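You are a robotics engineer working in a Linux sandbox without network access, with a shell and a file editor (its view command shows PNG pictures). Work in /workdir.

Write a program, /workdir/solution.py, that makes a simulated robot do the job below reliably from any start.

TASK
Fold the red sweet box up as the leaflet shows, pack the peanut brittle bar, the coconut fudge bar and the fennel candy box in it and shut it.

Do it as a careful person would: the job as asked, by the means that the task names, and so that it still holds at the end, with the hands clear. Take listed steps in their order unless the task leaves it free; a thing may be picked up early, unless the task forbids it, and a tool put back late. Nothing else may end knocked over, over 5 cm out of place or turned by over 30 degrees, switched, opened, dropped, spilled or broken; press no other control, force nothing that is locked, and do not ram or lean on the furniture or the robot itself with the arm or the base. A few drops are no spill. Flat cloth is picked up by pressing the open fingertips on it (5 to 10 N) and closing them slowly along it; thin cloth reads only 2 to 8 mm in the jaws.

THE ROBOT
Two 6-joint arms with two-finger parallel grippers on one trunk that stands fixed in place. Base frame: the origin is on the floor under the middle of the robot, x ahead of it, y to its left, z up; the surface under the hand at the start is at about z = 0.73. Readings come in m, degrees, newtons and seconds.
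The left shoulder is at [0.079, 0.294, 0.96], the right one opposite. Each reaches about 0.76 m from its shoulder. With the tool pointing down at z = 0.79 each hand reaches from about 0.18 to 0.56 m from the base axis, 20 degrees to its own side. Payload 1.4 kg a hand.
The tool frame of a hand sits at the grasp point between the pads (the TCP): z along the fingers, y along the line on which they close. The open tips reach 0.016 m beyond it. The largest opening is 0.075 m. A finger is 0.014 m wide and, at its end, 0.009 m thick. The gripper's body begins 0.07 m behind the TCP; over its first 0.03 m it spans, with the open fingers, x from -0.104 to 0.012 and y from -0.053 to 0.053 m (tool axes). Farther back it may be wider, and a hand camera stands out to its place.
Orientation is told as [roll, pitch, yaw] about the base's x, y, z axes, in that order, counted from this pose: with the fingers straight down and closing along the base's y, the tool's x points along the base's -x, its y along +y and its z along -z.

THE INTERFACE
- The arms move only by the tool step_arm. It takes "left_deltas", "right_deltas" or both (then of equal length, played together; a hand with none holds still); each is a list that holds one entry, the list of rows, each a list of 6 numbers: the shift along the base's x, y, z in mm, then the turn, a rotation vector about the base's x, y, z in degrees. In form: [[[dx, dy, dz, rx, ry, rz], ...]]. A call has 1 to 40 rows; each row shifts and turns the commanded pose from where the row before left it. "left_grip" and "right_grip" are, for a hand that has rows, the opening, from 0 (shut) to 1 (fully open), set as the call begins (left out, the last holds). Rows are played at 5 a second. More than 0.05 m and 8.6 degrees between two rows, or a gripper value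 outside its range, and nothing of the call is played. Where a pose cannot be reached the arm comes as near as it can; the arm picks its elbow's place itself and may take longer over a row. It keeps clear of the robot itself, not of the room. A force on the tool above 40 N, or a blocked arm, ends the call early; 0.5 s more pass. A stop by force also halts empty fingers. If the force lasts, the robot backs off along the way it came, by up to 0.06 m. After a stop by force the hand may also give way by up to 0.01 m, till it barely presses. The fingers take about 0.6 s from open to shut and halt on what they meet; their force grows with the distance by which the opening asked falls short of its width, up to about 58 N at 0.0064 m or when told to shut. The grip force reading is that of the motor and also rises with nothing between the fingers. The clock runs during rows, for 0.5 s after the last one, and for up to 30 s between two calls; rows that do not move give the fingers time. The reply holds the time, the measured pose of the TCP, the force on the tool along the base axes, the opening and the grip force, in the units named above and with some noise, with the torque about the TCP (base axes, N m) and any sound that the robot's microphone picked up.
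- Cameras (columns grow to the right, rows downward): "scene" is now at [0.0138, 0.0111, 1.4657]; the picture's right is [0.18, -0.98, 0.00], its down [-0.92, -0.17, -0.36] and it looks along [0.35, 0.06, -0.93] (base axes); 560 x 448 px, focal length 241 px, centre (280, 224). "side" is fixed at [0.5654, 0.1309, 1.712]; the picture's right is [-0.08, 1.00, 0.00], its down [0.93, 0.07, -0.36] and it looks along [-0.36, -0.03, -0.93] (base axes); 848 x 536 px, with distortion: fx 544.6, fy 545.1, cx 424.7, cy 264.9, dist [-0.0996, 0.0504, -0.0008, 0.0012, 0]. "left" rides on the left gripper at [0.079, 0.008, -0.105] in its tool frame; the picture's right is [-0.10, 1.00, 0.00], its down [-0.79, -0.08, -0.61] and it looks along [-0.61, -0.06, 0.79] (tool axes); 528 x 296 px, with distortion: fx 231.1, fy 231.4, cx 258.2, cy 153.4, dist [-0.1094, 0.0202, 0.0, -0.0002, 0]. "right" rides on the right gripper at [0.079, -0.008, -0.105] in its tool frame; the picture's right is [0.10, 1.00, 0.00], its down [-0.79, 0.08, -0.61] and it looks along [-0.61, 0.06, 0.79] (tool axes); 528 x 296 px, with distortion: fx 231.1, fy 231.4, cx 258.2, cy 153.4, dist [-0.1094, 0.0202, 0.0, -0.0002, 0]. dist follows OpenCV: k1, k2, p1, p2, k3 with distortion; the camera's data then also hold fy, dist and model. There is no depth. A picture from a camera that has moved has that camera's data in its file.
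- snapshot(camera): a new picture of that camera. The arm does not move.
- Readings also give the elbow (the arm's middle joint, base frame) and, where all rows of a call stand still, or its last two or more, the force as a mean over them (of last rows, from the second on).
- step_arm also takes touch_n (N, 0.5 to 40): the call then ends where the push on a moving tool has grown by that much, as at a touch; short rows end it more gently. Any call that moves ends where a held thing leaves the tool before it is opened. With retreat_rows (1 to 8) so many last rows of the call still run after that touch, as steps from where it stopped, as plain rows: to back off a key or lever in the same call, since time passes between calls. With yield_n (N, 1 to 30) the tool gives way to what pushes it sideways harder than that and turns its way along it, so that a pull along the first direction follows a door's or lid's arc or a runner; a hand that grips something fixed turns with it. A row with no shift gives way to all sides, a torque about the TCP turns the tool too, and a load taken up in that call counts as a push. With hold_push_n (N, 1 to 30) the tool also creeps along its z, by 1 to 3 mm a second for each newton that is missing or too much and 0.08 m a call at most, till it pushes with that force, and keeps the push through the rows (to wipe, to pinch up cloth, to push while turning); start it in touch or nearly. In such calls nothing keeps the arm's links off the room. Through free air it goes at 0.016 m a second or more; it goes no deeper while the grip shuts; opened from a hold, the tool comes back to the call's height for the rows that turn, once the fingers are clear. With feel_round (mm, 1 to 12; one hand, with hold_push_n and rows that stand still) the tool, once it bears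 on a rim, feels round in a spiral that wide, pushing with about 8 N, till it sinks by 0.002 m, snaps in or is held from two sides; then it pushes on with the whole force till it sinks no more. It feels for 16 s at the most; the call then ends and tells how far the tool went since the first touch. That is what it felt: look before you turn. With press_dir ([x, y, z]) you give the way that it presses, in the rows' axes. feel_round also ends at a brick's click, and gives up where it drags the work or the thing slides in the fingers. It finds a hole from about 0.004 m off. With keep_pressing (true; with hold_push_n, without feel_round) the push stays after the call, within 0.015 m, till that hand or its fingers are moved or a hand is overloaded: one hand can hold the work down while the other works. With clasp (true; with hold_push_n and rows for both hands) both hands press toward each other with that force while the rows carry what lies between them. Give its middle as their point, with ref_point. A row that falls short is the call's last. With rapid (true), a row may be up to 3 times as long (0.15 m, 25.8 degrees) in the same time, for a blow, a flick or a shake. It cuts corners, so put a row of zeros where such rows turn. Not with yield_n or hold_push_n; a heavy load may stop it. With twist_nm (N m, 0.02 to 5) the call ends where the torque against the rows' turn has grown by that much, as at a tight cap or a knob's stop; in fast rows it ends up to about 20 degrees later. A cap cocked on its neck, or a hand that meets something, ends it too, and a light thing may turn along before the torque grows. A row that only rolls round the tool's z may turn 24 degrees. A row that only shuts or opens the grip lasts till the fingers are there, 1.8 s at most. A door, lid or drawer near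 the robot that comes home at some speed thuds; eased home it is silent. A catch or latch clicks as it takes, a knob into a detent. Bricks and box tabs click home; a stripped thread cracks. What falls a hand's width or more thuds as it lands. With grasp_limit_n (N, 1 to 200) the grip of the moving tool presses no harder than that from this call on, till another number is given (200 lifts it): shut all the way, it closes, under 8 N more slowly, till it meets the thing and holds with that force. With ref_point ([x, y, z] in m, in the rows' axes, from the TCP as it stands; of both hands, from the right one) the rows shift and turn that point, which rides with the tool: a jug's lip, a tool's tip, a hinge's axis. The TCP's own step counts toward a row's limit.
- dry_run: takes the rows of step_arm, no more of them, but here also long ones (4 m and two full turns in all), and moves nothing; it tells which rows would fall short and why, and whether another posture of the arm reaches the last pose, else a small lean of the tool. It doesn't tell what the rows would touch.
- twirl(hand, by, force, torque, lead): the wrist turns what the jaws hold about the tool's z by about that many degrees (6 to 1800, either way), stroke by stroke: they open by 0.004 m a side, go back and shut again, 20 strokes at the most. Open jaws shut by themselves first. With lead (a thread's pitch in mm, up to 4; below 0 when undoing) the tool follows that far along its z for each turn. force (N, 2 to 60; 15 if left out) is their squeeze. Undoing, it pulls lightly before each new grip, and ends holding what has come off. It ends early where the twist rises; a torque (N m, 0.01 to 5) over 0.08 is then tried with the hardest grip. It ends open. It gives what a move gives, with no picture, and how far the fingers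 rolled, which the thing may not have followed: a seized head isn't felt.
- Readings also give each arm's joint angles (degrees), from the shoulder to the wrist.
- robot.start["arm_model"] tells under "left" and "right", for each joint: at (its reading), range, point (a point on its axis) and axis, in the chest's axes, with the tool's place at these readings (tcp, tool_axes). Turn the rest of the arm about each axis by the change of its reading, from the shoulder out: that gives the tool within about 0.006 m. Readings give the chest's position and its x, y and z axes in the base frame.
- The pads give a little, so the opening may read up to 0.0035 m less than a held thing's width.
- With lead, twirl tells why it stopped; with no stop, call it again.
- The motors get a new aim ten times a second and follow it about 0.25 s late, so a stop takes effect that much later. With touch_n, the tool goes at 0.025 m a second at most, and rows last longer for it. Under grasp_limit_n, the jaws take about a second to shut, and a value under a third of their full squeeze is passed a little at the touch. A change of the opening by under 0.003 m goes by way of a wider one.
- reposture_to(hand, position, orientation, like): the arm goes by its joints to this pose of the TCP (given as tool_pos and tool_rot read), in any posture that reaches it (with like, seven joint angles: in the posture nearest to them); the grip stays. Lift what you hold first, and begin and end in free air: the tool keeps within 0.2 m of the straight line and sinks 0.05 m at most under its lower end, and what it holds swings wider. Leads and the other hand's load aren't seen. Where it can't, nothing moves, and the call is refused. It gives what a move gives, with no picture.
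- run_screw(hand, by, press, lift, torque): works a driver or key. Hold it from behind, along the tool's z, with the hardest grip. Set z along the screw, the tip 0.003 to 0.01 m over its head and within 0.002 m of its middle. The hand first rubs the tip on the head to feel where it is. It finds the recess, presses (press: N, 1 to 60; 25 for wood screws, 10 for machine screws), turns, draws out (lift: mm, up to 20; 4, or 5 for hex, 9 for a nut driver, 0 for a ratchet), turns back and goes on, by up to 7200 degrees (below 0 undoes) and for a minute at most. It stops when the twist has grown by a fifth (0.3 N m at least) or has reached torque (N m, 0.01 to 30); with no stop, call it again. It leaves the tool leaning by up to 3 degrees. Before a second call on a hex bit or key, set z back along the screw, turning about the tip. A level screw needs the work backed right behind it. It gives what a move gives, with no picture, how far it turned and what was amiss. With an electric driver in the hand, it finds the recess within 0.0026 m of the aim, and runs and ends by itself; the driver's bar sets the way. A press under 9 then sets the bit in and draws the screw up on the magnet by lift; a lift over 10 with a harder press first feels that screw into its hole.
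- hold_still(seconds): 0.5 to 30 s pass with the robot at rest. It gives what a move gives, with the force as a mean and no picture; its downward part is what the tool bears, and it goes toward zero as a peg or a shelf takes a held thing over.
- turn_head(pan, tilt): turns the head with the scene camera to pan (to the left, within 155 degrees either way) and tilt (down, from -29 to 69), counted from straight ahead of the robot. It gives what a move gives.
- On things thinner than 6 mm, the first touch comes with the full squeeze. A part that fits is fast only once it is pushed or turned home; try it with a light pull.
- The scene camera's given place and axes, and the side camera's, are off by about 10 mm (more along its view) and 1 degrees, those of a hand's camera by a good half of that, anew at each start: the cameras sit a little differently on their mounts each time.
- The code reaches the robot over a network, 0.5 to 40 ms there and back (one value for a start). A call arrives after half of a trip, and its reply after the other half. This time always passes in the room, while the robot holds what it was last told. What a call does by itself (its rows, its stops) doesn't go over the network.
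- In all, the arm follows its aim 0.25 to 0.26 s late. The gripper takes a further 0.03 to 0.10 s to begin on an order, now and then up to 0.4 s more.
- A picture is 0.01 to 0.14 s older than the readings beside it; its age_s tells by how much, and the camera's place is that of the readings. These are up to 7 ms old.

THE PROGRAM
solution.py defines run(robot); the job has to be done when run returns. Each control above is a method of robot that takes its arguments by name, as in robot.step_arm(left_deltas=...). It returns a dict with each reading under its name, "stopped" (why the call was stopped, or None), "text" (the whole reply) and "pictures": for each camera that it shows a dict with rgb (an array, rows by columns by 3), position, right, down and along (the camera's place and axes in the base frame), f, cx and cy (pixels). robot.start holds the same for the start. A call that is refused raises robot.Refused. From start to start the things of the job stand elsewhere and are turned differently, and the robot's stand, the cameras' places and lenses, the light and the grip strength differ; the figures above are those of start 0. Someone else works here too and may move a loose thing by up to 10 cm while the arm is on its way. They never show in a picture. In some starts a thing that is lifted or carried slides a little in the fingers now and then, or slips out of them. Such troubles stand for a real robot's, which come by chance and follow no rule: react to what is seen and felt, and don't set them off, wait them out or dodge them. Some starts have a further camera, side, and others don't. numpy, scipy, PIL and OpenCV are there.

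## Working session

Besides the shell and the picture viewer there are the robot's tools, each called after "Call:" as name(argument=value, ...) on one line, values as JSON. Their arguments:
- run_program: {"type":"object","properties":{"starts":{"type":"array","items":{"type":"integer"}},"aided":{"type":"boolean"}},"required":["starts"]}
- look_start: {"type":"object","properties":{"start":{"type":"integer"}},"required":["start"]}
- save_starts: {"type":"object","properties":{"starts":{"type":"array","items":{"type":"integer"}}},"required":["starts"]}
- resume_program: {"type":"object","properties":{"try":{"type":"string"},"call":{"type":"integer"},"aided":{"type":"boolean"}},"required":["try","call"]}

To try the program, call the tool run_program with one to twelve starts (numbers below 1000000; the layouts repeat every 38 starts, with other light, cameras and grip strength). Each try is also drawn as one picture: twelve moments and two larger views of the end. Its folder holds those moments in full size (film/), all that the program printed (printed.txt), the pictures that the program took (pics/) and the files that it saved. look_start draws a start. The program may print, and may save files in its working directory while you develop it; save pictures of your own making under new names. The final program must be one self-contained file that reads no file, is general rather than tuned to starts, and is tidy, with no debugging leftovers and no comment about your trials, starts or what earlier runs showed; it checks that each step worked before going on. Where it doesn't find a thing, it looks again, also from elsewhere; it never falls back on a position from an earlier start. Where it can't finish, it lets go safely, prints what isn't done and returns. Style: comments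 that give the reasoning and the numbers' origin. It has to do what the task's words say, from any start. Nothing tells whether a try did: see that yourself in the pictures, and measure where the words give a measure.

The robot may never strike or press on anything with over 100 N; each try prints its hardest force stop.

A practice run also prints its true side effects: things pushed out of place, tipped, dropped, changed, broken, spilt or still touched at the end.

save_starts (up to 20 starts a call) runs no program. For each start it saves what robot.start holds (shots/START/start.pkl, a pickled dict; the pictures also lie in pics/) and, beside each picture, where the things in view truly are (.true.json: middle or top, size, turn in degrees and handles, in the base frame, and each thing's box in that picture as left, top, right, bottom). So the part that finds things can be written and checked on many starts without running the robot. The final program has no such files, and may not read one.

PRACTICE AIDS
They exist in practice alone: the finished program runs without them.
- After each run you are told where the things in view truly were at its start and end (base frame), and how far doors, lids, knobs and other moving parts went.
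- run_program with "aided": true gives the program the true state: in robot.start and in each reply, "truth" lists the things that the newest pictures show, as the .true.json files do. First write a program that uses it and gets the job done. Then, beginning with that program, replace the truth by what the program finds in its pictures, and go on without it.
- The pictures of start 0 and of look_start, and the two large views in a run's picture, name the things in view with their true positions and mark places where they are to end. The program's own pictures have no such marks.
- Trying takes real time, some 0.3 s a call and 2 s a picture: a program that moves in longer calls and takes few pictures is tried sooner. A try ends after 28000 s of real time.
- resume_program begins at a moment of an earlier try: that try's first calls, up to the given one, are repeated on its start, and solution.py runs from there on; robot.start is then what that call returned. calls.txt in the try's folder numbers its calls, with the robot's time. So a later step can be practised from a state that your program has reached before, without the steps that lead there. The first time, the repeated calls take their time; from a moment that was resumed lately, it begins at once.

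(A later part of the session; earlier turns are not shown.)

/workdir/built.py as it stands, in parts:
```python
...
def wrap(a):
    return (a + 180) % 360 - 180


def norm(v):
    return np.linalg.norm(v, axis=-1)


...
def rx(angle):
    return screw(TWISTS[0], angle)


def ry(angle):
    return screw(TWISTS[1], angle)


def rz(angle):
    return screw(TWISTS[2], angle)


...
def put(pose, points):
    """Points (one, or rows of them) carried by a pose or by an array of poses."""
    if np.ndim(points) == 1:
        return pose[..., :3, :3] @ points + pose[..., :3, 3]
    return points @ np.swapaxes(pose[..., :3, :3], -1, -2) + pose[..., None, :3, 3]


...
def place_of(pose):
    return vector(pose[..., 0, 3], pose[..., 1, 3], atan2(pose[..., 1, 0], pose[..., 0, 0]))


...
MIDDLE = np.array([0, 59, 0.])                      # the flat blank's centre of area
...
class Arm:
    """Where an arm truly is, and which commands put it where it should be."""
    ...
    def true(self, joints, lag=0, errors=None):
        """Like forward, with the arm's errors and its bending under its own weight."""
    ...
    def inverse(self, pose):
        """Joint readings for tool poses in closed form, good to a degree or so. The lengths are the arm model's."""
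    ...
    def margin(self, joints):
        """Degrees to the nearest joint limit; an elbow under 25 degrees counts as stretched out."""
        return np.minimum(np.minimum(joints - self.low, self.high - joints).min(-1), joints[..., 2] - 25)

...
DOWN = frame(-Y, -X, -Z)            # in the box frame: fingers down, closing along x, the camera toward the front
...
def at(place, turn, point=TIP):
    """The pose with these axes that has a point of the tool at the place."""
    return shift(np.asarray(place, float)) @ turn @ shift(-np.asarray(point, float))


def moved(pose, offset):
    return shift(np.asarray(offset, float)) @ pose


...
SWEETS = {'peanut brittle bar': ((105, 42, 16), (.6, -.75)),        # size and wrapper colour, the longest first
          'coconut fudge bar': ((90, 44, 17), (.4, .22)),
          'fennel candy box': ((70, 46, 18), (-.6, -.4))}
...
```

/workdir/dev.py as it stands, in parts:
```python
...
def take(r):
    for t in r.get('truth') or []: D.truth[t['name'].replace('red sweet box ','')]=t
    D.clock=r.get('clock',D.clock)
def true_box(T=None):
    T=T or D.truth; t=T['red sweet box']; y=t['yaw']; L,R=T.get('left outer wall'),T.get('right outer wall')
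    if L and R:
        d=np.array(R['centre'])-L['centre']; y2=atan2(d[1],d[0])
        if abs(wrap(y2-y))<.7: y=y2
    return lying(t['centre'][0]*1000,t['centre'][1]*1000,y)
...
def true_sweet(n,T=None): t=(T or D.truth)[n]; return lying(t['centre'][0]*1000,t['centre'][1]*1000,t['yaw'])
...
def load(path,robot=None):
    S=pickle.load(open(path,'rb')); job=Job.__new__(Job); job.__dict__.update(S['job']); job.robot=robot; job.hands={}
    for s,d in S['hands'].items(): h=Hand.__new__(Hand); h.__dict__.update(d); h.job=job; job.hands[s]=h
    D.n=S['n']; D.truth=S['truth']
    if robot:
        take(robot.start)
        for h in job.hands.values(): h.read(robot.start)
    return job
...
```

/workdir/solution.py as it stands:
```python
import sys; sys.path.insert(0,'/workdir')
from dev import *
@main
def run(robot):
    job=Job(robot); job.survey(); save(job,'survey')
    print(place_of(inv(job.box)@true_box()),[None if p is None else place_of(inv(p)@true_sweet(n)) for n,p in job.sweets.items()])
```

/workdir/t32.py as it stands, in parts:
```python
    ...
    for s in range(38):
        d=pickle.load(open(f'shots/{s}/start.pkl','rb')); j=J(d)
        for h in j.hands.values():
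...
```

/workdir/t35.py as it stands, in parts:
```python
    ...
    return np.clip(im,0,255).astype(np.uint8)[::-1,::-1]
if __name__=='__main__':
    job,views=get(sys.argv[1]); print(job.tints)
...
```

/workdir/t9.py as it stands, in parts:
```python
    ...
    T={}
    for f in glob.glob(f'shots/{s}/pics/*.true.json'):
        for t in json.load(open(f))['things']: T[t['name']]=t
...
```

```bash
cd /workdir; sed -n 214,400p model.py | cut -c1-330
```

```text
        return rollpose(s,s*q[0]+9*cos(lean),q[2]-9*sin(lean),lean,w)
    p=P(o,a,30); b.swing(h,shifted(p,(s*25,0,40)),grip=w); b.mv(h,shifted(p,(s*15,0,0)),p,step=.015); b.sh(h,'at')
    b.mv(h,*[P(o+(88-o)*t,a+(150-a)*t,30) for t in np.linspace(0,1,8)[1:]],F=(-s*1.5,0,-1),step=.012); b.sh(h,'150')
    b.mv(h,*[P(88,a,l) for a,l in ((160,28),(170,26),(180,22),(190,18))],F=2.5,step=.012); b.sh(h,'190')
    b.mv(h,rollpose(s,96-w,45,8,w),rollpose(s,96-w,32,0,w),F=2,step=.008); b.sh(h,'down')
    r=b.mv(h,rollpose(s,84,32,0,12),grip=12,F=0,step=.004); b.sh(h,'12'); r=b.mv(h,grip=0,wait=3); b.sh(h,'shut')
    b.mv(h,grip=30,wait=1); b.mv(h,shifted(b.aim(h),(0,-15,65)),step=.015); b.sh(h,'free'); b.locate()
def natural(h,P):
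    v=np.array(P[:2])-(.06,.3 if h=='left' else -.3); t=np.clip((np.linalg.norm(v)-.38)*220,0,40)
    return rz(np.arctan2(v[1],v[0])/DEG)@ry(-t)@DOWN
def cage(b,goal,pts):
    def Q(h,t,z):
        P=b.W(carried(b,(np.array([*pts[h],z],float),np.eye(3)),goal,t))[0]; R=natural(h,P); return P-.016*R[:,2],R
    b.go(**{h:b.arm[h].swing(*Q(h,0,35)) for h in pts},step=.05,turn=8.5,left_grip=0,right_grip=0)
    b.go(**{h:Q(h,0,3) for h in pts},step=.008); b.go(**{h:Q(h,0,1) for h in pts},push=(np.array([0,0,-3.]),np.array([0,0,.016])))
    b.go(**{h:[Q(h,t,1) for t in np.linspace(0,1,12)[1:]] for h in pts},step=.012)
    b.go(**{h:Q(h,1,40) for h in pts},push=(np.zeros(3),np.zeros(3)),step=.012); b.locate(); print('caged',b.pb*1000,bdir(b))
def resume(robot,run,n,start=3):
    b=Dev(robot,f'/workdir/runs/{run:03d}_start{start}/st/{n}.pkl'); b.take(robot.start)
    for a in b.arm.values(): a.read(robot.start)
    b.locate(); print('resumed',b.pb,round(bdir(b),1)); b.sh('right'); return b
def push(b,h,P,f,s):
    """fingertip at P pushes the flat blank along f (box frame) so that its middle goes s"""
    P=np.array([*P,0.]); f=unit([*f,0]); c=np.array([0,59,0.]); w=np.cross(P-c,f)[2]/150**2; c=c+np.cross((0,0,1),f)/w
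    def Q(P,z):
        P=b.pb+b.Rb@(P+(0,0,z))*MM; v=P[:2]-(.06,.3 if h=='left' else -.3); R=rz(np.arctan2(v[1],v[0])/DEG)@DOWN; return P-.016*R[:,2],R
    b.go(**{h:b.arm[h].swing(*Q(P-6*f,30)),h+'_grip':0},step=.05,turn=8.5); b.go(**{h:Q(P-6*f,2)},step=.01); b.go(**{h:Q(P-6*f,0)},push=(np.array([0,0,-.3]),np.array([0,0,.016])))
    W=[c+rot((0,0,w*t))@(P-c) for t in np.linspace(0,s,8)]
    b.go(**{h:[Q(p,0) for p in W]},step=.012); b.go(**{h:Q(W[-1],35)},push=(np.zeros(3),np.zeros(3)),step=.012); b.sh(h,'pushed'); b.locate(); print(b.pb,bdir(b))
def straddle(b,h,E,n,pitch,sg,T,slope=0,G=17,N=18,hold=2,gap=4,out=True):
    """E: point of the edge, n: normal of the crease (box frame), slope: how the edge is turned from it"""
    n=np.array([*n,0.]); up=np.array([0,0,1.]); ax=np.cross(n,up); xo=5*np.sign(-pitch)
    R=tool(-up,sg*n); R=rz(slope-5*np.sign(xo)*(np.cross(up,R[:,0])@n))@R@ry(pitch); lean=lambda t:rot(ax*t*DEG)@R
    A=(xo,sg*37.5,16); P=np.array([*E,0.])+n*gap; W=lambda:b.arm[h].width*1000
    b.swing(h,at(P+30*up,lean(-6),A),grip=75); b.mv(h,at(P+8*up,lean(-6),A),at(P+2*up,lean(-6),A),step=.006)
    b.mv(h,at(P,lean(-6),A),F=.5,pt=A); P=P-n*(gap+1)
    b.mv(h,at(P,lean(-6),A),F=np.array([0,0,-.5])-n*.5,pt=A,step=.003)
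    b.mv(h,at(P,lean(-2.5),A),F=14,pt=(xo,-sg*10,16))
    b.mv(h,grip=0,grasp_limit_n=9,wait=5); w=W(); b.sh(h,'shut',(xo,sg*w/2,16)); ok=w>55
    if ok:
        Bp=(xo,-sg*(w/2+9),16); p,Rn=b.B(b.arm[h].pose()); Q=p+Rn@Bp; Q[2]=3
        b.mv(h,at(Q,lean(-2.5),Bp),F=N,pt=Bp,grip=0,grasp_limit_n=G)
        b.mv(h,*[at(Q+n*t*.1,lean(t),Bp) for t in np.r_[0,np.linspace(4,T,8)]],F=N,pt=Bp,turn=7); b.sh(h,'tilt',(xo,-sg*(W()/2+9),16)); ok=W()>48
        if hold and ok: b.hold(hold)
    if w>55: b.mv(h,at(Q+n*8+6*up,lean(T),Bp),F=0,grip=75,step=.008); b.mv(h,*[at(Q+n*8+8*up,lean(t),Bp) for t in (T-15,10)],at(Q+n*8+50*up,lean(0),Bp))
    else: b.mv(h,backed(b.aim(h),8),F=0,grip=75,step=.008); b.mv(h,backed(b.aim(h),40),step=.02)
    b.sh(h,'free'); b.locate()
    return ok
def backwall(b,goal=(.41,-.11,-2)):
    h='right'
    for k in range(4):
        if ang(b,'back')>18: break
        straddle(b,h,(117,59+61*cos(ang(b,'back'))),(0,1),-10,-1,48,-5.7)
    E=lambda a,r:pinch('bearR',{'back':a},(127,59+r),22,-1); e=lambda a:E(a,r)
    scoop2(b,h,E,45,ang(b,'back'),57,1,43,39); r=39; bend(b,h,e,45,80); r=radius(b,h,80); letgo(b,-1,70); park(b,-1)
    bend(b,h,e,80,140,goal); b.hold(12); b.sh(h); bend(b,h,e,140,84,F=0)
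    b.mv(h,grip=24,wait=1); b.mv(h,backed(e(84),50)); b.sh(h,'free'); b.locate()
def ears(b,s,x=62):
    holder(b,-s,(-s*x,20),hand(-s,35 if x>50 else 25,12,90),14); b.locate()
    ear(b,s,-1); ear(b,s,1)
def finger_points(w):
    prof=np.array([(16,-5,6,9),(8,-11,6,9),(0,-19,6,9),(-13,-30,6,9),(-26,-41,6,13),(-40,-52,6,19),(-55,-65,6,19)],float); Q=[]
    for z in np.arange(16,-56,-2.):
        x0,x1,t=[np.interp(-z,-prof[:,0],prof[:,i]) for i in (1,2,3)]
        Q+=[(x,s*(w/2+y),z) for s in (1,-1) for x in np.linspace(x0,x1,int((x1-x0)/4)+2) for y in (0,t)]
    return np.array(Q)
def inside(Y,name):
    V=np.array(PANELS[name][3],np.float32); return np.array([cv2.pointPolygonTest(V,(float(x),float(y)),False)>=0 for x,y in Y[:,:2]])
def touch(name,angles,tip,R,w=0,pt=(0,0,16)):
    """pose with orientation R whose tip lies over the point tip of the panel and which just touches its printed side"""
    t,Rp=frames(angles)[name]; Y=(finger_points(w)-pt)@R.T@Rp+(*tip,0); off=Y[inside(Y,name),2].max()
    return at(t+Rp@np.array([*tip,-off]),R,pt)
def holder(b,s,P,R,N=14,w=0):
    h=HAND[s]; p=at((*P,3),R); b.swing(h,shifted(p,(0,0,100)),grip=w); b.mv(h,shifted(p,(0,0,4)),step=.02); b.mv(h,p,F=N); b.sh(h,'holds')
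EARKEYS={1:[(-15,50,0,15),(10,50,0,15),(35,50,20,15),(60,50,30,15),(85,40,38,15),(110,20,38,15),(130,3,38,12),(175,0,38,0)],
        -1:[(-15,30,0,-55),(10,30,0,-55),(60,12,3,-55),(110,20,10,-55),(175,20,0,-55)]}
def keyed(K,a): K=np.array(K,float); return [np.interp(a,K[:,0],K[:,i]) for i in range(1,K.shape[1])]
def ear(b,s,e,top=160,F=1.6,hold=5):
    h=HAND[s]; wall='back' if e>0 else 'front'; name=wall[0]+'ear'+('R' if s>0 else 'L'); th=ang(b,wall)
    P=lambda a:touch(name,{wall:th,name:a},(s*137,e*75),hand(s,*keyed(EARKEYS[e],a)))
    b.swing(h,shifted(P(-15),(s*45,0,35)),grip=0); b.mv(h,P(-15),step=.015); b.sh(h,'at')
    for a0,a1,f in ((-15,15,F),(15,50,F),(50,85,F),(85,125,F),(125,top,F)):
        b.mv(h,*[P(a) for a in np.linspace(a0,a1,int((a1-a0)/12)+2)[1:]],F=np.array([-s*sin(a1),-e*cos(a1),0])*f); b.sh(h,f'ear {a1}')
    if hold: b.hold(hold)
    b.mv(h,*[P(a) for a in np.linspace(top,110,6)[1:]],F=0); b.mv(h,P(85),P(70)); q=shifted(P(70),(s*20,0,5)); b.mv(h,q,shifted(q,(s*40,0,25))); b.sh(h,'free'); b.locate()
def ears(b,s):
    holder(b,-s,(-s*75,3),hand(-s,35,0,90),14,60); b.locate()
    ear(b,s,-1); ear(b,s,1)
def sideup(b,s):
    h=HAND[s]
    def go(o0,a0,o1,a1,F):
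        b.mv(h,*[sidepinch(s,o0+(o1-o0)*t,a0+(a1-a0)*t,40) for t in np.linspace(0,1,11)[1:]],F=F,turn=6,step=.012); b.sh(h,f'side {o1} {a1}')
    go(0,45,92,108,(-s*1,0,0)); b.hold(8); go(92,108,56,76,0)
    b.mv(h,grip=24,wait=1); b.mv(h,backed(b.aim(h),45)); b.mv(h,shifted(b.aim(h),(s*40,0,0))); b.sh(h,'free'); b.locate()
def roll(b,s,w=44,y=-10):
    h=HAND[s]; n='R' if s>0 else 'L'; o=ang(b,'outer'+n); i=ang(b,'inner'+n); TP=(0,s*w/2,16)
    P=lambda o,t,i,l,r=42:touch('inner'+n,{'outer'+n:o,'top'+n:t,'inner'+n:i},(s*(165.1+r),y),hand(s,l,15,0),w,TP)
    def go(K0,K1,F,tag):
        K0,K1=np.array(K0,float),np.array(K1,float); a=K1[:3].sum(); b.mv(h,*[P(*(K0+(K1-K0)*t)) for t in np.linspace(0,1,5)[1:]],F=F*np.array([-s*sin(a),0,cos(a)]),step=.012); b.sh(h,tag,TP)
    K=[(o,0,i,40),(92,3,35,35),(93,20,45,30),(92,50,48,22),(91,72,50,10)]
    p=P(*K[0]); b.swing(h,shifted(p,(s*25,0,30)),grip=w); b.mv(h,shifted(p,(s*12,0,0)),p,step=.015); b.sh(h,'at',TP)
    for K0,K1,F in zip(K,K[1:],(2,3.5,4,4)): go(K0,K1,F,f'roll {K1}')
    b.mv(h,rollpose(s,96-w,32,0,w,y,15),F=(s*2,0,-3),step=.008); b.sh(h,'down',TP); b.snap('side')
    b.mv(h,rollpose(s,84,32,0,12,y,15),grip=12,F=0,step=.004,grasp_limit_n=200); b.sh(h,'12'); b.mv(h,grip=0,wait=3); b.sh(h,'shut')
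    b.mv(h,grip=30,wait=3); b.sh(h,'open'); b.mv(h,shifted(b.aim(h),(0,-15,65)),step=.015); b.sh(h,'free'); b.locate()
def deep(s,o,t,x=161,y=-5,pit=15):
    n='R' if s>0 else 'L'; T,R=frames({'outer'+n:o,'top'+n:t})['top'+n]
    return at(T+R@np.array([s*x,y,1.5]),hand(s,90-o-t,pit,0))
def topfold(b,s,o=53):
    h=HAND[s]
    def go(K0,K1,F):
        K0,K1=np.array(K0,float),np.array(K1,float); n=int(max(abs(K1-K0).max()/8,abs(K1.sum()-K0.sum())/6))+2
        b.mv(h,*[deep(s,*(K0+(K1-K0)*t)) for t in np.linspace(0,1,n)[1:]],F=F,turn=6,step=.012); b.sh(h,f'top {K1}')
    b.mv(h,grip=26,wait=1); b.mv(h,deep(s,o,10,185),deep(s,o,8),step=.01); b.sh(h,'deep'); b.mv(h,deep(s,o,3),grip=0,wait=3); b.sh(h,'shut')
    go((o,3),(15,92),2); b.hold(6); b.sh(h); go((15,92),(92,20),(-s,0,0)); b.hold(6); go((92,20),(55,42),0)
    b.mv(h,grip=34,wait=1); b.mv(h,shifted(backed(b.aim(h),80),(-s*8,0,0))); b.mv(h,shifted(b.aim(h),(s*50,0,0))); b.sh(h,'free'); b.locate()
def roll(b,s,w=44,y=-10):
    h=HAND[s]; n='R' if s>0 else 'L'; o,t,i=[ang(b,k+n) for k in ('outer','top','inner')]; TP=(0,s*w/2,16)
    P=lambda o,t,i,l,r=42:touch('inner'+n,{'outer'+n:o,'top'+n:t,'inner'+n:i},(s*(165.1+r),y),hand(s,l,15,0),w,TP)
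    def go(K0,K1,F,tag):
        K0,K1=np.array(K0,float),np.array(K1,float); a=K1[:3].sum(); b.mv(h,*[P(*(K0+(K1-K0)*t)) for t in np.linspace(0,1,5)[1:]],F=F*np.array([-s*sin(a),0,cos(a)]),step=.012); b.sh(h,tag,TP)
    K=[(o,t,i,20),(91,55,25,15),(91,75,35,10),(91,85,48,0)]
    p=P(*K[0]); b.swing(h,shifted(p,(s*25,0,30)),grip=w); b.mv(h,shifted(p,(s*12,0,0)),p,step=.015); b.sh(h,'at',TP)
    for K0,K1,F in zip(K,K[1:],(2,3,3.5)): go(K0,K1,F,f'roll {K1}')
    b.mv(h,rollpose(s,97-w,30,0,w,y,15),F=(s*2,0,-2),step=.008); b.sh(h,'down',TP); b.snap('side')
    b.mv(h,rollpose(s,84,30,0,12,y,15),grip=12,F=0,step=.004,grasp_limit_n=200); b.sh(h,'12'); b.mv(h,grip=0,wait=3); b.sh(h,'shut')
    b.mv(h,grip=30,wait=3); b.sh(h,'open'); b.mv(h,shifted(b.aim(h),(0,-15,65)),step=.015); b.sh(h,'free'); b.locate()
def roll(b,s,w=72,y=-5,pit=15):
    h=HAND[s]; n='R' if s>0 else 'L'; o,t,i=[ang(b,k+n) for k in ('outer','top','inner')]; TP=(0,s*w/2,16)
    P=lambda o,t,i,l,r=42:touch('inner'+n,{'outer'+n:o,'top'+n:t,'inner'+n:i},(s*(165.1+r),y),hand(s,l,pit,0),w,TP)
    def go(K0,K1,F,tag):
        K0,K1=np.array(K0,float),np.array(K1,float); a=K1[:3].sum(); b.mv(h,*[P(*(K0+(K1-K0)*t)) for t in np.linspace(0,1,5)[1:]],F=F*np.array([-s*sin(a),0,cos(a)]),pt=TP,step=.012); b.sh(h,tag,TP)
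    K=[(o,t,i,32),(90,3,35,30),(92,8,60,25),(92,14,85,18),(91,20,108,8)]
    p=P(*K[0]); b.swing(h,shifted(p,(s*25,0,30)),grip=w); b.mv(h,shifted(p,(s*12,0,0)),p,step=.015); b.sh(h,'at',TP)
    for K0,K1,F in zip(K,K[1:],(2,3,3.5,3.5)): go(K0,K1,F,f'roll {K1}')
    b.snap('side')
    C=lambda z:at((s*90,y,z),hand(s,0,pit,0))
    b.mv(h,C(38),grip=45,F=2,step=.004,grasp_limit_n=200); b.sh(h,'45',(0,0,16))
    b.mv(h,C(33),grip=25,F=2,step=.004); b.sh(h,'25',(0,0,16))
    r=b.mv(h,C(30),grip=0,F=0,wait=4); b.sh(h,'shut'); print(r['text'][-400:]); b.snap('side')
    b.mv(h,grip=30,wait=3); b.sh(h,'open'); b.mv(h,shifted(b.aim(h),(0,-15,65)),step=.015); b.sh(h,'free'); b.locate()
def earpinch(s,e,th,a=90,u=40,v=42,pit=38,lean=0):
    wall='back' if e>0 else 'front'; name=wall[0]+'ear'+('R' if s>0 else 'L'); T,R=frames({wall:th,name:a})[name]
    return at(T+R@np.array([s*(89.9+u),e*(59+v),1.5]),hand(s,lean,pit,0))
def dress(b,s,e,keep=False):
    h=HAND[s]; wall='back' if e>0 else 'front'; name=wall[0]+'ear'+('R' if s>0 else 'L'); th,a=ang(b,wall),ang(b,name)
    P=lambda t,a:earpinch(s,e,t,a,pit=40 if e>0 else 20)
    b.swing(h,shifted(P(th,a),(0,0,35)),grip=24); b.mv(h,P(th,a),step=.012); b.mv(h,grip=0,grasp_limit_n=15,wait=3); b.sh(h,'ear shut')
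    b.mv(h,*[P(th+(93-th)*t,a+(88-a)*t) for t in np.linspace(0,1,6)[1:]],F=3,step=.008); b.sh(h,'upright')
    if keep: return
    b.mv(h,P(86,88),F=0); b.mv(h,grip=24,wait=2); b.mv(h,shifted(b.aim(h),(0,-10,40))); b.sh(h,'free')
def roll(b,s,y=-8,pit=28,r=50,z0=17):
    h=HAND[s]; n='R' if s>0 else 'L'; o,t,i=[ang(b,k+n) for k in ('outer','top','inner')]; w=72; TP=(0,s*w/2,16)
    P=lambda o,t,i,l:touch('inner'+n,{'outer'+n:o,'top'+n:t,'inner'+n:i},(s*(165.1+r-3),y),hand(s,l,pit,0),w,TP)
    def go(K0,K1,F,tag):
        K0,K1=np.array(K0,float),np.array(K1,float); a=K1[:3].sum(); b.mv(h,*[P(*(K0+(K1-K0)*t)) for t in np.linspace(0,1,5)[1:]],F=F*np.array([-s*sin(a),0,cos(a)]),pt=TP,step=.012); b.sh(h,tag,TP)
    K=[(o,t,i,32),(90,3,35,32),(91,10,60,34),(91,13,86,36)]
    p=P(*K[0]); b.swing(h,shifted(p,(s*25,0,30)),grip=w); b.mv(h,shifted(p,(s*12,0,0)),p,step=.015); b.sh(h,'at',TP)
    for K0,K1,F in zip(K,K[1:],(2,3,3)): go(K0,K1,F,f'roll {K1}')
    for A,t,F in ((200,12,3),(215,12,3),(230,15,3),(245,30,3),(258,50,2)):
        T,R=frames({'outerR':90,'topR':t,'innerR':A-90-t})['innerR']; Q=T+R@(165.1+r,0,0); d=np.array([95-Q[0],Q[2]-z0]); w=np.hypot(*d); O=(0,-s*w/2,16)
        b.mv(h,at((s*95,y,z0),hand(s,np.arctan2(d[1],d[0])/DEG,pit,0),O),grip=w,F=F,step=.006,turn=4,grasp_limit_n=200); b.sh(h,f'A {A}',O)
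    r=b.mv(h,at((s*90,y,z0-2),hand(s,0,pit,0)),grip=0,F=2,wait=8); b.sh(h,'shut'); print({k:v for k,v in r.items() if 'sound' in k or 'hear' in k})
    b.hold(3); b.sh(h)
    b.mv(h,grip=30,F=0,wait=3); b.sh(h,'open'); b.mv(h,shifted(b.aim(h),(0,-15,75)),step=.015); b.sh(h,'free'); b.locate()
def deep(s,o,t,x=160,y=-8,pit=22):
    n='R' if s>0 else 'L'; T,R=frames({'outer'+n:o,'top'+n:t})['top'+n]
    return at(T+R@np.array([s*x,y,1.5]),hand(s,90-o-t,pit,0),(6,0,16))
def topfold(b,s,o=53):
    h=HAND[s]
    def go(K0,K1,F):
        K0,K1=np.array(K0,float),np.array(K1,float); n=int(max(abs(K1-K0).max()/8,abs(K1.sum()-K0.sum())/6))+2
        b.mv(h,*[deep(s,*(K0+(K1-K0)*t)) for t in np.linspace(0,1,n)[1:]],F=F*np.array([s*sin(K1[0]),0,-cos(K1[0])]),turn=6,step=.012); b.sh(h,f'top {K1}',(6,0,16))
    b.mv(h,deep(s,o,14,200),deep(s,o,10,175),deep(s,o,8),step=.01); b.sh(h,'deep',(6,0,16)); b.mv(h,deep(s,o,3),grip=0,grasp_limit_n=200,wait=3); b.sh(h,'shut',(6,0,16))
    go((o,3),(35,35),4); go((35,35),(10,95),6); b.hold(6); b.sh(h); go((10,95),(60,45),0); go((60,45),(91,15),-2); b.hold(6); go((91,15),(55,50),0)
    b.mv(h,grip=34,wait=1); b.mv(h,shifted(backed(b.aim(h),80),(-s*8,0,0))); b.mv(h,shifted(b.aim(h),(s*50,0,0))); b.sh(h,'free'); b.locate()
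def roll(b,s,y=-8,pit=28,r=48,z0=17):
    h=HAND[s]; n='R' if s>0 else 'L'; o,t,i=[ang(b,k+n) for k in ('outer','top','inner')]; w=72; TP=(0,s*w/2,16)
    P=lambda o,t,i,l:touch('inner'+n,{'outer'+n:o,'top'+n:t,'inner'+n:i},(s*(165.1+r-5),y),hand(s,l,pit,0),w,TP)
    def go(K0,K1,F,tag):
        K0,K1=np.array(K0,float),np.array(K1,float); a=K1[:3].sum(); b.mv(h,*[P(*(K0+(K1-K0)*t)) for t in np.linspace(0,1,5)[1:]],F=F*np.array([-s*sin(a),0,cos(a)]),pt=TP,step=.012); b.sh(h,tag,TP)
    K=[(o,t,i,25),(72,55,18,28),(86,62,24,32),(90,68,32,34)]
    p=P(*K[0]); b.swing(h,shifted(p,(s*25,0,30)),grip=w); b.mv(h,shifted(p,(s*12,0,0)),p,step=.015); b.sh(h,'at',TP)
    for K0,K1,F in zip(K,K[1:],(1.5,2.5,3)): go(K0,K1,F,f'roll {K1}')
    for A,t,F in ((205,72,2),(220,75,2),(235,78,2),(250,80,2)):
        T,R=frames({'outerR':90,'topR':t,'innerR':A-90-t})['innerR']; Q=T+R@(165.1+r,0,0); d=np.array([95-Q[0],Q[2]-z0]); w=np.hypot(*d); O=(0,-s*w/2,16)
        b.mv(h,at((s*95,y,z0),hand(s,np.arctan2(d[1],d[0])/DEG,pit,0),O),grip=w,F=F,step=.006,turn=4,grasp_limit_n=200); b.sh(h,f'A {A}',O)
```

```bash
cd /workdir; ls runs | tail -12; ls runs/086_start3 | head -20; for r in 073 076 078 080 081 086; do echo == $r; cat runs/${r}_start3/solution.py 2>/dev/null | cut -c1-260; done; head -30 runs/086_start3/printed.txt | cut -c1-170
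```

```text
082_start3
083_start3
084_start3
085_start3
086_start3
087_start0
087_start14
087_start16
087_start28
087_start3
087_start6
088_start3
calls.txt
film
film.png
p357_side.png
p358_scene.png
pics
printed.txt
shot357_side.pkl
shot358_scene.pkl
solution.py
st
== 073
import sys; sys.path.insert(0,'/workdir')
from model import *
@guard
def run(robot):
    b=resume(robot,72,183); b.lenient=True
    b.mv('left',F=0); b.mv('left',grip=24,wait=2); b.mv('left',backed(b.aim('left'),50)); b.mv('left',shifted(b.aim('left'),(-30,-60,30))); b.sh('left'); b.locate()
    b.mv('right',at((90,-8,40),hand(1,0,25,0))); b.mv('right',grip=0,grasp_limit_n=200,wait=3); b.sh('right','shut')
    carry(b,'right',(.39,-.13,28),5); ear(b,-1,1,150,hold=4)
    carry(b,'right',(.41,-.11,-3),5); ear(b,-1,-1,150,hold=4); b.save()
    side(b,-1); roll(b,-1); b.save()
== 076
import sys; sys.path.insert(0,'/workdir')
from model import *
@guard
def run(robot):
    b=resume(robot,73,213); h='right'
    b.mv(h,F=0); b.mv(h,grip=26,wait=2); b.mv(h,backed(b.aim(h),55)); b.locate()
    holdfront(b,1)
    side(b,-1); b.save()
    roll(b,-1); b.save()
== 078
import sys; sys.path.insert(0,'/workdir')
from model import *
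@guard
def run(robot):
    b=resume(robot,77,272); h='left'
    home(b,-1); b.mv(h,F=0); b.mv(h,grip=30,wait=2); b.mv(h,backed(b.aim(h),75),step=.015); b.mv(h,shifted(b.aim(h),(-100,0,20))); b.sh(h); b.save()
== 080
import sys; sys.path.insert(0,'/workdir')
from model import *
@guard
def run(robot):
    b=resume(robot,78,282); resync(b,'right')
    carry(b,'right',(.38,-.11,2),8); wing(b,-1); unhold(b,1); b.mv('right',shifted(b.aim('right'),(70,0,0)))
    b.mv('left',shifted(b.aim('left'),(0,-90,0))); holdfront(b,-1); carry(b,'left',(.40,-.09,-12),8); wing(b,1); b.save()
== 081
import sys; sys.path.insert(0,'/workdir')
from model import *
@guard
def run(robot):
    b=resume(robot,80,327)
    unhold(b,-1); park(b,-1); b.locate(); flapfold(b,1); b.save(); shut(b,1); b.snap('side','scene')
== 086
import sys; sys.path.insert(0,'/workdir')
from model import *
@guard
def run(robot):
    b=resume(robot,81,340)
    shut(b,1); b.snap('side','scene')
resumed [ 0.39 -0.09  0.73] -13.0
340 637s  r [ 32  26 239] err [ 0 -2  1] [0 0 0] F [-3  2  0] w34.1/0 lid=0 flap=47 | box [0 0 1] 0.0 0
342 642s at r [  0  58 213] err [ 0 -2 -1] [0 0 0] F [-2  0  2] w53.9/0  | box [0 0 1] 0.0 0
343 644s 6 92 r [  1  26 178] err [ 1 -6 -3] [-2 -1  0] F [-1  0  4] w53.9/1 lid=10 flap=92 | box [0 0 1] 0.0 0
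344 645s 40 r [  0  21 172] err [ 0 -3 -4] [-1 -1  0] F [-2  4  5] w40.0/0 lid=13 flap=99 | box [0 0 1] 0.0 0
345 647s 12 114 41 r [  0  13 158] err [0 7 1] [1 0 0] F [-1  3  6] w40.0/2 flap=115 | box [0 0 1] 0.0 0
346 648s L 25 45 r [  0 -12 140] err [0 6 1] [1 0 0] F [1 0 5] w44.6/2 back=87 lid=26 | box [0 0 1] 0.0 0
347 649s L 36 50 r [  0 -24 127] err [0 6 3] [1 0 0] F [0 1 6] w50.4/4 back=89 lid=32 | box [0 0 1] 0.3 0
348 651s L 46 54 r [ -1 -35 109] err [-1  4  2] [1 0 0] F [0 2 6] w53.6/2 lid=43 | box [0 1 1] 0.3 0
349 652s L 56 57 r [  1 -42  90] err [ 1  3 -1] [1 0 0] F [-1  1  6] w57.2/2 lid=56 | box [1 2 1] 0.7 0
350 652s L 66 61 r [  0 -43  71] err [ 0  4 -3] [ 1 -1  0] F [1 0 7] w61.6/3 lid=68 | box [1 2 1] 1.0 0
L est 67.72043296965472
351 654s ease r [ 1 18 86] err [0 2 0] [ 0 -1  0] F [ 2 -3  6] w61.7/4  | box [1 2 1] 0.7 0
352 654s open r [ 1 23 86] err [0 7 0] [ 1  0 -1] F [ 2 -2  5] w75.0/1 lid=66 flap=104 | box [1 4 1] 1.6 0
353 656s down r [ 4 13 66] err [ 4  0 -2] [-1 -1 -1] F [ 4 -1 20] w74.6/0 lid=93 flap=87 | box [ 6 -2  1] -0.5 0
354 664s held r [ 4 13 66] err [ 4  0 -2] [-1 -1 -1] F [ 3 -1 19] w74.6/0  | box [ 5 -2  1] -0.2 0
355 666s free r [  2   7 137] err [ 2 -1 -1] [ 0 -1  0] F [ 1  0 -3] w75.0/0  | box [ 14 -16   1] -0.0 0
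356 677s  r [ -4 -30 142] err [ 1 -1  0] [ 0 -1  0] F [ 0  1 -1] w75.0/0  | box [ 14 -16   1] -0.0 0
{'front': 90.6, 'back': 89.7, 'lid': 92.6, 'flap': 86.9, 'fearR': 89.5, 'bearR': 89.7, 'outerR': 89.6, 'topR': 83.0, 'innerR': 96.3, 'wingR': 100.7, 'fearL': 89.5, 'bearL
```

```bash
cd /workdir; cat runs/077_start3/solution.py | tail -5; grep -v '^\s*$' runs/076_start3/printed.txt | cut -c1-150 | head -32; echo; cat runs/077_start3/printed.txt | cut -c1-150 | head -16; echo; cat runs/078_start3/printed.txt | cut -c1-150 | head
```

```text
@guard
def run(robot):
    b=resume(robot,76,261); h='left'
    b.mv(h,shifted(b.aim(h),(-70,0,10))); b.sh(h)
    roll(b,-1); b.save()
resumed [ 0.41 -0.11  0.73] -3.9
213 412s  r [89 -5 44] err [6 1 4] [1 0 0] F [3 1 6] w8.7/60 front=84 back=90 fearR=90 bearR=90 outerR=90 topR=84 innerR=97 fearL=91 bearL=84 | box [0
220 424s holds r [ 45 -62  43] err [-1 -3 -2] [-1  0  1] F [-2  1  7] w2.2/60 front=90 | box [-1 -5  1] 0.5 0
226 434s shut l [-225  -15    1] err [-1  0  1] [-1  0  0] F [-1 -1 18] w67.8/9  | box [1 0 1] 0.0 0
228 438s tilt l [-159   -9    2] err [  5   0 -11] [ 0 -3  2] F [ 1  1 15] w38.5/0 fearL=115 bearL=92 innerL=10 | box [1 0 1] 0.0 0
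230 442s free l [-198   -3   60] err [2 4 5] [ 0 -1  0] F [2 3 0] w74.9/0 fearL=91 bearL=86 wingL=-2 | box [1 0 2] -0.3 0
236 449s shut l [-225  -15    1] err [-2  0  1] [-1  0  0] F [-3 -2 18] w67.3/11 back=88 | box [0 0 1] 0.3 0
238 453s tilt l [-159   -8    5] err [-1  1 -3] [-1 -1  1] F [ 1  3 16] w53.8/9 fearL=99 bearL=103 topL=4 innerL=54 | box [0 0 1] 0.3 0
241 459s free l [-199   -2   61] err [0 5 6] [ 0 -1  0] F [ 3  2 -2] w74.4/0 fearL=91 bearL=86 topL=0 innerL=27 | box [0 0 1] 0.3 0
243 464s in l [-198    4   39] err [1 4 4] [ 0 -1  0] F [-1 -2  2] w50.6/0  | box [0 0 1] 0.0 0
245 466s shut l [-193    3   35] err [0 3 3] [ 0 -1  0] F [-1  1  2] w1.7/60 outerL=4 topL=4 innerL=36 | box [0 0 1] 0.0 0
246 471s side 92 104 l [-86   3 113] err [-6  3  1] [0 1 0] F [-8 -3 -2] w1.7/60 bearL=89 outerL=88 topL=-1 innerL=18 | box [ 0 -1  2] 0.0 0
248 478s side 50 70 l [-152    3   97] err [0 3 2] [0 0 0] F [ 5  3 -3] w1.7/60 bearL=86 outerL=52 | box [ 0 -1  2] 0.1 0
249 479s open l [-152    4  101] err [0 4 6] [ 1 -1  0] F [ 2  3 -1] w29.9/0 outerL=47 innerL=21 | box [ 0 -1  2] 0.1 0
250 481s deep l [-139   -7   54] err [0 1 4] [-1  0  0] F [ 0 -1  3] w29.9/0  | box [ 0 -1  2] 0.1 0
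251 482s shut l [-140   -7   51] err [-1  1  1] [0 0 0] F [1 1 2] w2.3/60 innerL=5 | box [ 0 -1  2] 0.1 0
252 484s top [35. 35.] l [-148   -7   40] err [-1  1  0] [0 0 0] F [ 1 -2  0] w2.3/60 outerL=34 topL=29 innerL=7 | box [0 0 1] -0.1 0
253 486s top [10. 95.] l [-159   -7   11] err [-2  1 -4] [-1 -1  0] F [-4 -3  5] w2.3/60 outerL=5 topL=91 | box [0 0 1] 0.0 0
254 492s  l [-158   -2   13] err [-2  1 -4] [-1 -1  0] F [-2 -3  4] w2.3/60  | box [0 0 1] 0.0 0
255 494s top [60. 45.] l [-127   -7   60] err [-2  1  1] [0 0 0] F [-5 -4 -2] w2.3/60 outerL=58 topL=42 innerL=4 | box [0 0 2] 0.0 0
256 496s top [91. 15.] l [-94  -7  70] err [-2  1  2] [0 0 0] F [-7 -3 -2] w2.2/60 bearL=90 outerL=89 topL=15 innerL=2 | box [0 0 2] 0.0 0
258 504s top [55. 50.] l [-128   -6   60] err [3 2 4] [ 0 -1  0] F [ 5  4 -2] w2.2/60 bearL=86 outerL=58 topL=44 | box [0 0 1] 0.0 0
261 507s free l [-154  -27  135] err [-1  5  5] [ 0 -1  0] F [5 4 1] w34.2/0 back=86 outerL=50 topL=40 innerL=11 | box [ 0 -1  1] -0.2 0
checkpoint 261
263 514s at l [-158  -11   35] err [3 3 6] [ 0 -1  0] F [-2 -1  5] w72.2/0 back=84 outerL=34 innerL=18 | box [0 0 1] 0.1 0
264 517s half l [-102    3   58] err [10 11 27] [ 3 -4 -1] F [-5  0  7] w71.9/7 outerL=75 topL=6 innerL=5 | box [7 2 1] -1.4 0
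265 519s up l [-85   4  61] err [ 9 12 30] [ 4 -4 -2] F [-12  -6   6] w71.7/4 fearL=94 bearL=91 outerL=90 topL=-1 innerL=7 | box [8 3 1] -1.6 0
STOPPED 266 stopped in row 4 (left hand): the held thing left the tool; the commanded pose is now the measured one
266 521s A 170 l [-82   6  67] err [0 0 0] [0 0 0] F [-2  1  2] w64.4/7 fearL=102 bearL=94 topL=4 innerL=14 | box [11  5  2] -2.3 0
267 523s A 190 l [-67  14  74] err [27 22 44] [ 5 -7 -1] F [-12  -8  15] w57.7/1 fearL=111 bearL=97 topL=56 innerL=-25 | box [16  9  2] -3.2 0
268 524s A 210 l [-59  17  80] err [35 25 49] [ 7 -7 -2] F [-12  -8  17] w50.1/15 topL=60 innerL=-21 | box [18 11  1] -3.8 0
269 526s A 230 l [-48  17  86] err [46 25 55] [ 8 -8 -3] F [-6 -6 16] w39.5/22 fearL=108 topL=65 | box [19 13  1] -4.4 0

resumed [ 0.4  -0.11  0.73] -3.6
261 508s  r [ 44 -59  43] err [-1 -4 -2] [-1 -1  1] F [0 0 6] w2.6/60 back=86 outerL=50 topL=40 innerL=12 | box [0 0 1] 0.0 0
262 509s  l [-221  -29  145] err [2 4 4] [ 0 -1  0] F [4 3 0] w34.1/0  | box [0 0 1] 0.0 0
264 516s at l [-160   -9   33] err [1 4 3] [ 0 -1  0] F [-2 -1  3] w72.5/0 innerL=17 | box [0 0 1] 0.0 0
265 518s half l [-105   -6   41] err [6 2 9] [ 1 -1 -1] F [-2 -1  3] w72.5/0 bearL=88 outerL=74 | box [0 0 1] 0.1 0
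266 520s up l [-90  -3  42] err [ 4  5 12] [ 1 -2  0] F [-9 -4  2] w72.6/0 bearL=90 outerL=90 | box [3 0 1] -0.7 0
267 521s A 170 l [-90  -3  38] err [4 5 8] [ 1 -1  0] F [-4  1 -2] w66.6/1 topL=50 innerL=21 | box [4 1 1] -1.0 0
268 522s A 190 l [-89  -4  39] err [5 4 8] [ 1 -1  0] F [-4  2 -3] w57.9/1 topL=63 innerL=26 | box [5 1 1] -1.0 0
269 524s A 210 l [-89  -5  37] err [5 3 6] [ 1 -1 -1] F [-3  0  3] w47.6/2 topL=77 innerL=33 | box [5 1 1] -1.0 0
270 525s A 230 l [-89  -5  37] err [5 3 6] [ 1 -1  0] F [-8 -5  4] w36.0/1 topL=92 innerL=38 | box [6 1 1] -1.0 0
271 527s A 248 l [-89  -5  37] err [5 3 6] [ 1 -1 -1] F [-3 -1  3] w23.1/4 topL=99 innerL=55 | box [6 1 1] -1.0 0
272 530s shut l [-80   0  40] err [10  3 10] [ 0 -3  0] F [-5 -3  6] w16.5/58 topL=96 innerL=66 | box [6 1 1] -1.0 0
274 532s F12 l [-78  -5  38] err [12  3 12] [ 0 -3 -1] F [-3  0 18] w18.1/14  | box [6 1 1] -1.0 0
275 534s F20 l [-80  -8  34] err [10  0  9] [ 0 -3 -1] F [ 1  0 27] w18.2/15  | box [6 1 1] -1.0 0
STOPPED 276 stopped in row 4 (left hand): the arm was blocked; the commanded pose is now the measured one
ABORT

resumed [ 0.4  -0.12  0.73] -4.6
272 530s  r [ 43 -59  43] err [ 2 -4 -2] [-1 -1  0] F [1 0 7] w2.3/59 topL=96 innerL=66 | box [0 0 1] 0.0 0
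273 532s open l [-95 -13  18] err [ 0 -5 -4] [-2  0  0] F [-4 -3  3] w33.7/1 innerL=56 | box [0 0 1] -0.0 0
STOPPED 274 stopped in row 3 (left hand): the held thing left the tool; the commanded pose is now the measured one
274 533s 22 l [-83 -13  19] err [0 0 0] [0 0 0] F [-3 -3  0] w25.2/1 topL=84 innerL=78 | box [0 0 2] -0.3 0
275 534s shut l [-90 -12  20] err [ 0 -4 -2] [-1  0  0] F [6 3 0] w8.4/50 topL=69 innerL=111 | box [0 1 2] 0.0 0
277 538s F12 l [-87 -13  20] err [ 3 -5 -2] [-1 -1 -1] F [ 1  0 13] w9.2/16 topL=71 innerL=109 | box [0 1 2] -0.3 0
NOTE 278 {'heard': 'click, click'}
SOUND 278 heard: click, click
278 539s F19 l [-87 -15  16] err [ 3 -7 -5] [-2 -1 -1] F [ 0 -1 24] w9.5/18 topL=82 innerL=98 | box [0 1 2] -0.3 0
```

```bash
cd /workdir; cat > t36.py <<'E'
from dev import *
def truth(s):
    T={}
    for f in glob.glob(f'shots/{s}/pics/*.true.json')+glob.glob(f'shots/{s}/*.true.json'):
        J=json.load(open(f)); J=J if isinstance(J,list) else J.get('things',J)
        for t in J: T[t['name'].replace('red sweet box ','')]=t
    return T
if __name__=='__main__':
  for s in range(38):
    st=pickle.load(open(f'shots/{s}/start.pkl','rb')); T=truth(s); arms={k:Arm(k,st) for k in (1,-1)}
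    b=place_of(true_box(T)); out=f'{s:2d} box {b[0]:.0f},{b[1]:.0f},{wrap(b[2]+90):.0f} '
    for n in SWEETS:
        if n not in T: out+=' | ?'; continue
        P=true_sweet(n,T); best=None
        lean,roll,flip=[a.ravel() for a in np.meshgrid(np.arange(-50,51,5),[0,-8,8,-15,15],[0,180])]
        poses=P@at((0,0,4),rx(roll)@ry(lean)@rz(flip+90)@DOWN)
        for k,a in arms.items():
            m=np.minimum(a.margin(a.inverse(poses)),a.margin(a.inverse(moved(poses,40*Z)))); c=np.where(m>4,abs(lean)+3*abs(roll),999); i=c.argmin()
            if best is None or c[i]<best[0]: best=(c[i],'RL'[k<0],lean[i],roll[i])
        p=place_of(P); out+=f' | {p[0]:.0f},{p[1]:.0f},{p[2]%180:.0f} d{norm(P[:3,3]-put(true_box(T),MIDDLE)):.0f} '+('--' if best[0]>900 else f'{best[1]}{best[2]}/{best[3]}')
    print(out)
E
python3 t36.py
```

```text
 0 box 247,-122,-10  | 206,163,96 d311 R0/0 | 420,113,124 d270 L0/0 | 379,225,109 d364 L0/0
 1 box 456,-69,14  | 261,199,75 d358 L0/0 | 339,389,79 d477 L0/0 | 439,285,40 d348 L0/0
 2 box 505,-52,-111  | 349,366,146 d492 L0/0 | 272,193,66 d367 L0/0 | 436,214,123 d325 L0/0
 3 box 414,-85,-4  | 222,152,72 d348 R0/0 | 377,342,91 d442 L0/0 | 375,215,45 d319 L0/0
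 4 box 403,-138,0  | 308,374,151 d534 L0/0 | 289,129,59 d318 L0/0 | 478,231,145 d369 L0/0
 5 box 512,-105,-128  | 492,216,178 d368 L0/0 | 337,238,80 d413 L0/0 | 318,126,65 d319 L0/0
 6 box 402,-125,-2  | 309,160,79 d325 L0/0 | 414,204,21 d334 L0/0 | 538,208,126 d344 L0/0
 7 box 343,-135,-1  | 203,191,33 d383 L0/0 | 346,244,168 d385 L0/0 | 417,146,170 d283 L0/0
 8 box 321,-199,19  | 262,305,60 d498 L0/0 | 265,110,99 d310 R0/0 | 393,89,148 d269 R0/0
 9 box 312,-24,-13  | 349,370,1 d408 L0/0 | 375,249,128 d286 L0/0 | 477,155,179 d220 L0/0
10 box 431,-156,-54  | 542,280,39 d490 L0/0 | 462,151,154 d355 L0/0 | 372,57,179 d277 R0/0
11 box 453,-64,-52  | 550,183,100 d300 L0/0 | 390,297,84 d419 L0/0 | 354,189,141 d329 L0/0
12 box 436,49,-31  | 407,450,22 d439 L0/0 | 398,278,0 d274 L0/0 | 527,331,124 d315 L0/0
13 box 435,-162,-14  | 354,420,77 d612 L0/0 | 488,166,13 d343 L0/0 | 345,150,67 d358 L0/0
14 box 410,-115,6  | 358,211,171 d339 L0/0 | 449,366,0 d475 L0/0 | 485,216,179 d325 L0/0
15 box 394,-178,-21  | 336,118,120 d337 R0/0 | 312,346,44 d562 L0/0 | 424,242,156 d442 L0/0
16 box 456,156,44  | 291,381,9 d277 L0/0 | 228,497,135 d404 L0/0 | 454,404,89 d212 L0/0
17 box 245,-218,-24  | 264,109,169 d353 R0/0 | 261,292,135 d535 L0/0 | 369,167,80 d415 L0/0
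18 box 356,-171,-30  | 268,302,75 d521 L0/0 | 267,169,51 d395 L0/0 | 382,156,67 d357 L0/0
19 box 317,-93,-12  | 324,267,98 d376 L0/0 | 315,374,20 d483 L0/0 | 460,127,134 d248 L0/0
20 box 444,-146,3  | 378,353,159 d511 L0/0 | 240,274,48 d493 L0/0 | 280,82,91 d317 R0/0
21 box 300,-134,-13  | 227,296,143 d462 L0/0 | 391,133,146 d282 L0/0 | 354,319,103 d466 L0/0
22 box 444,160,30  | 255,281,128 d257 L0/0 | 234,476,177 d387 L0/0 | 427,433,157 d253 L0/0
23 box 423,-38,-130  | 302,228,75 d322 L0/0 | 418,206,40 d291 L0/0 | 541,126,113 d261 L10/0
24 box 355,-199,-9  | 247,108,0 d357 R0/0 | 408,137,66 d345 L0/0 | 300,302,78 d522 L0/0
25 box 342,-135,-8  | 292,246,41 d404 L0/0 | 424,168,126 d313 L0/0 | 529,174,152 d343 L5/0
26 box 446,-172,-27  | 496,246,90 d444 L0/0 | 623,54,17 d281 L40/0 | 385,83,30 d304 L0/0
27 box 411,-138,-19  | 473,325,162 d482 L0/0 | 377,281,93 d447 L0/0 | 525,228,10 d389 L0/0
28 box 311,-212,-126  | 482,38,17 d362 L-5/0 | 561,132,156 d484 L15/0 | 566,-27,131 d371 L30/0
29 box 422,-118,-4  | 376,279,91 d414 L0/0 | 517,198,84 d322 L0/0 | 589,71,132 d221 L25/0
30 box 321,-125,-15  | 390,217,142 d358 L0/0 | 514,274,44 d436 L0/0 | 498,118,114 d285 L0/0
31 box 321,-170,-52  | 554,-147,176 d209 R10/0 | 441,83,27 d311 L0/0 | 644,14,101 d368 L-50/8
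32 box 330,-122,-29  | 329,147,38 d302 L0/0 | 455,272,69 d428 L0/0 | 442,161,31 d317 L0/0
33 box 365,-169,0  | 238,175,135 d391 R0/0 | 355,248,115 d422 L0/0 | 454,126,105 d296 L0/0
34 box 357,-248,-40  | 554,152,41 d463 L-10/0 | 472,6,157 d300 R5/0 | 643,44,167 d408 L35/0
35 box 249,-147,2  | 268,307,127 d454 L0/0 | 386,229,60 d382 L0/0 | 346,90,38 d238 R0/0
36 box 453,-186,-20  | 400,227,3 d447 L0/0 | 508,149,22 d356 L0/0 | 574,288,82 d499 L0/0
37 box 399,-80,6  | 466,299,29 d373 L0/0 | 385,192,8 d276 L0/0 | 536,144,111 d232 L5/0
```

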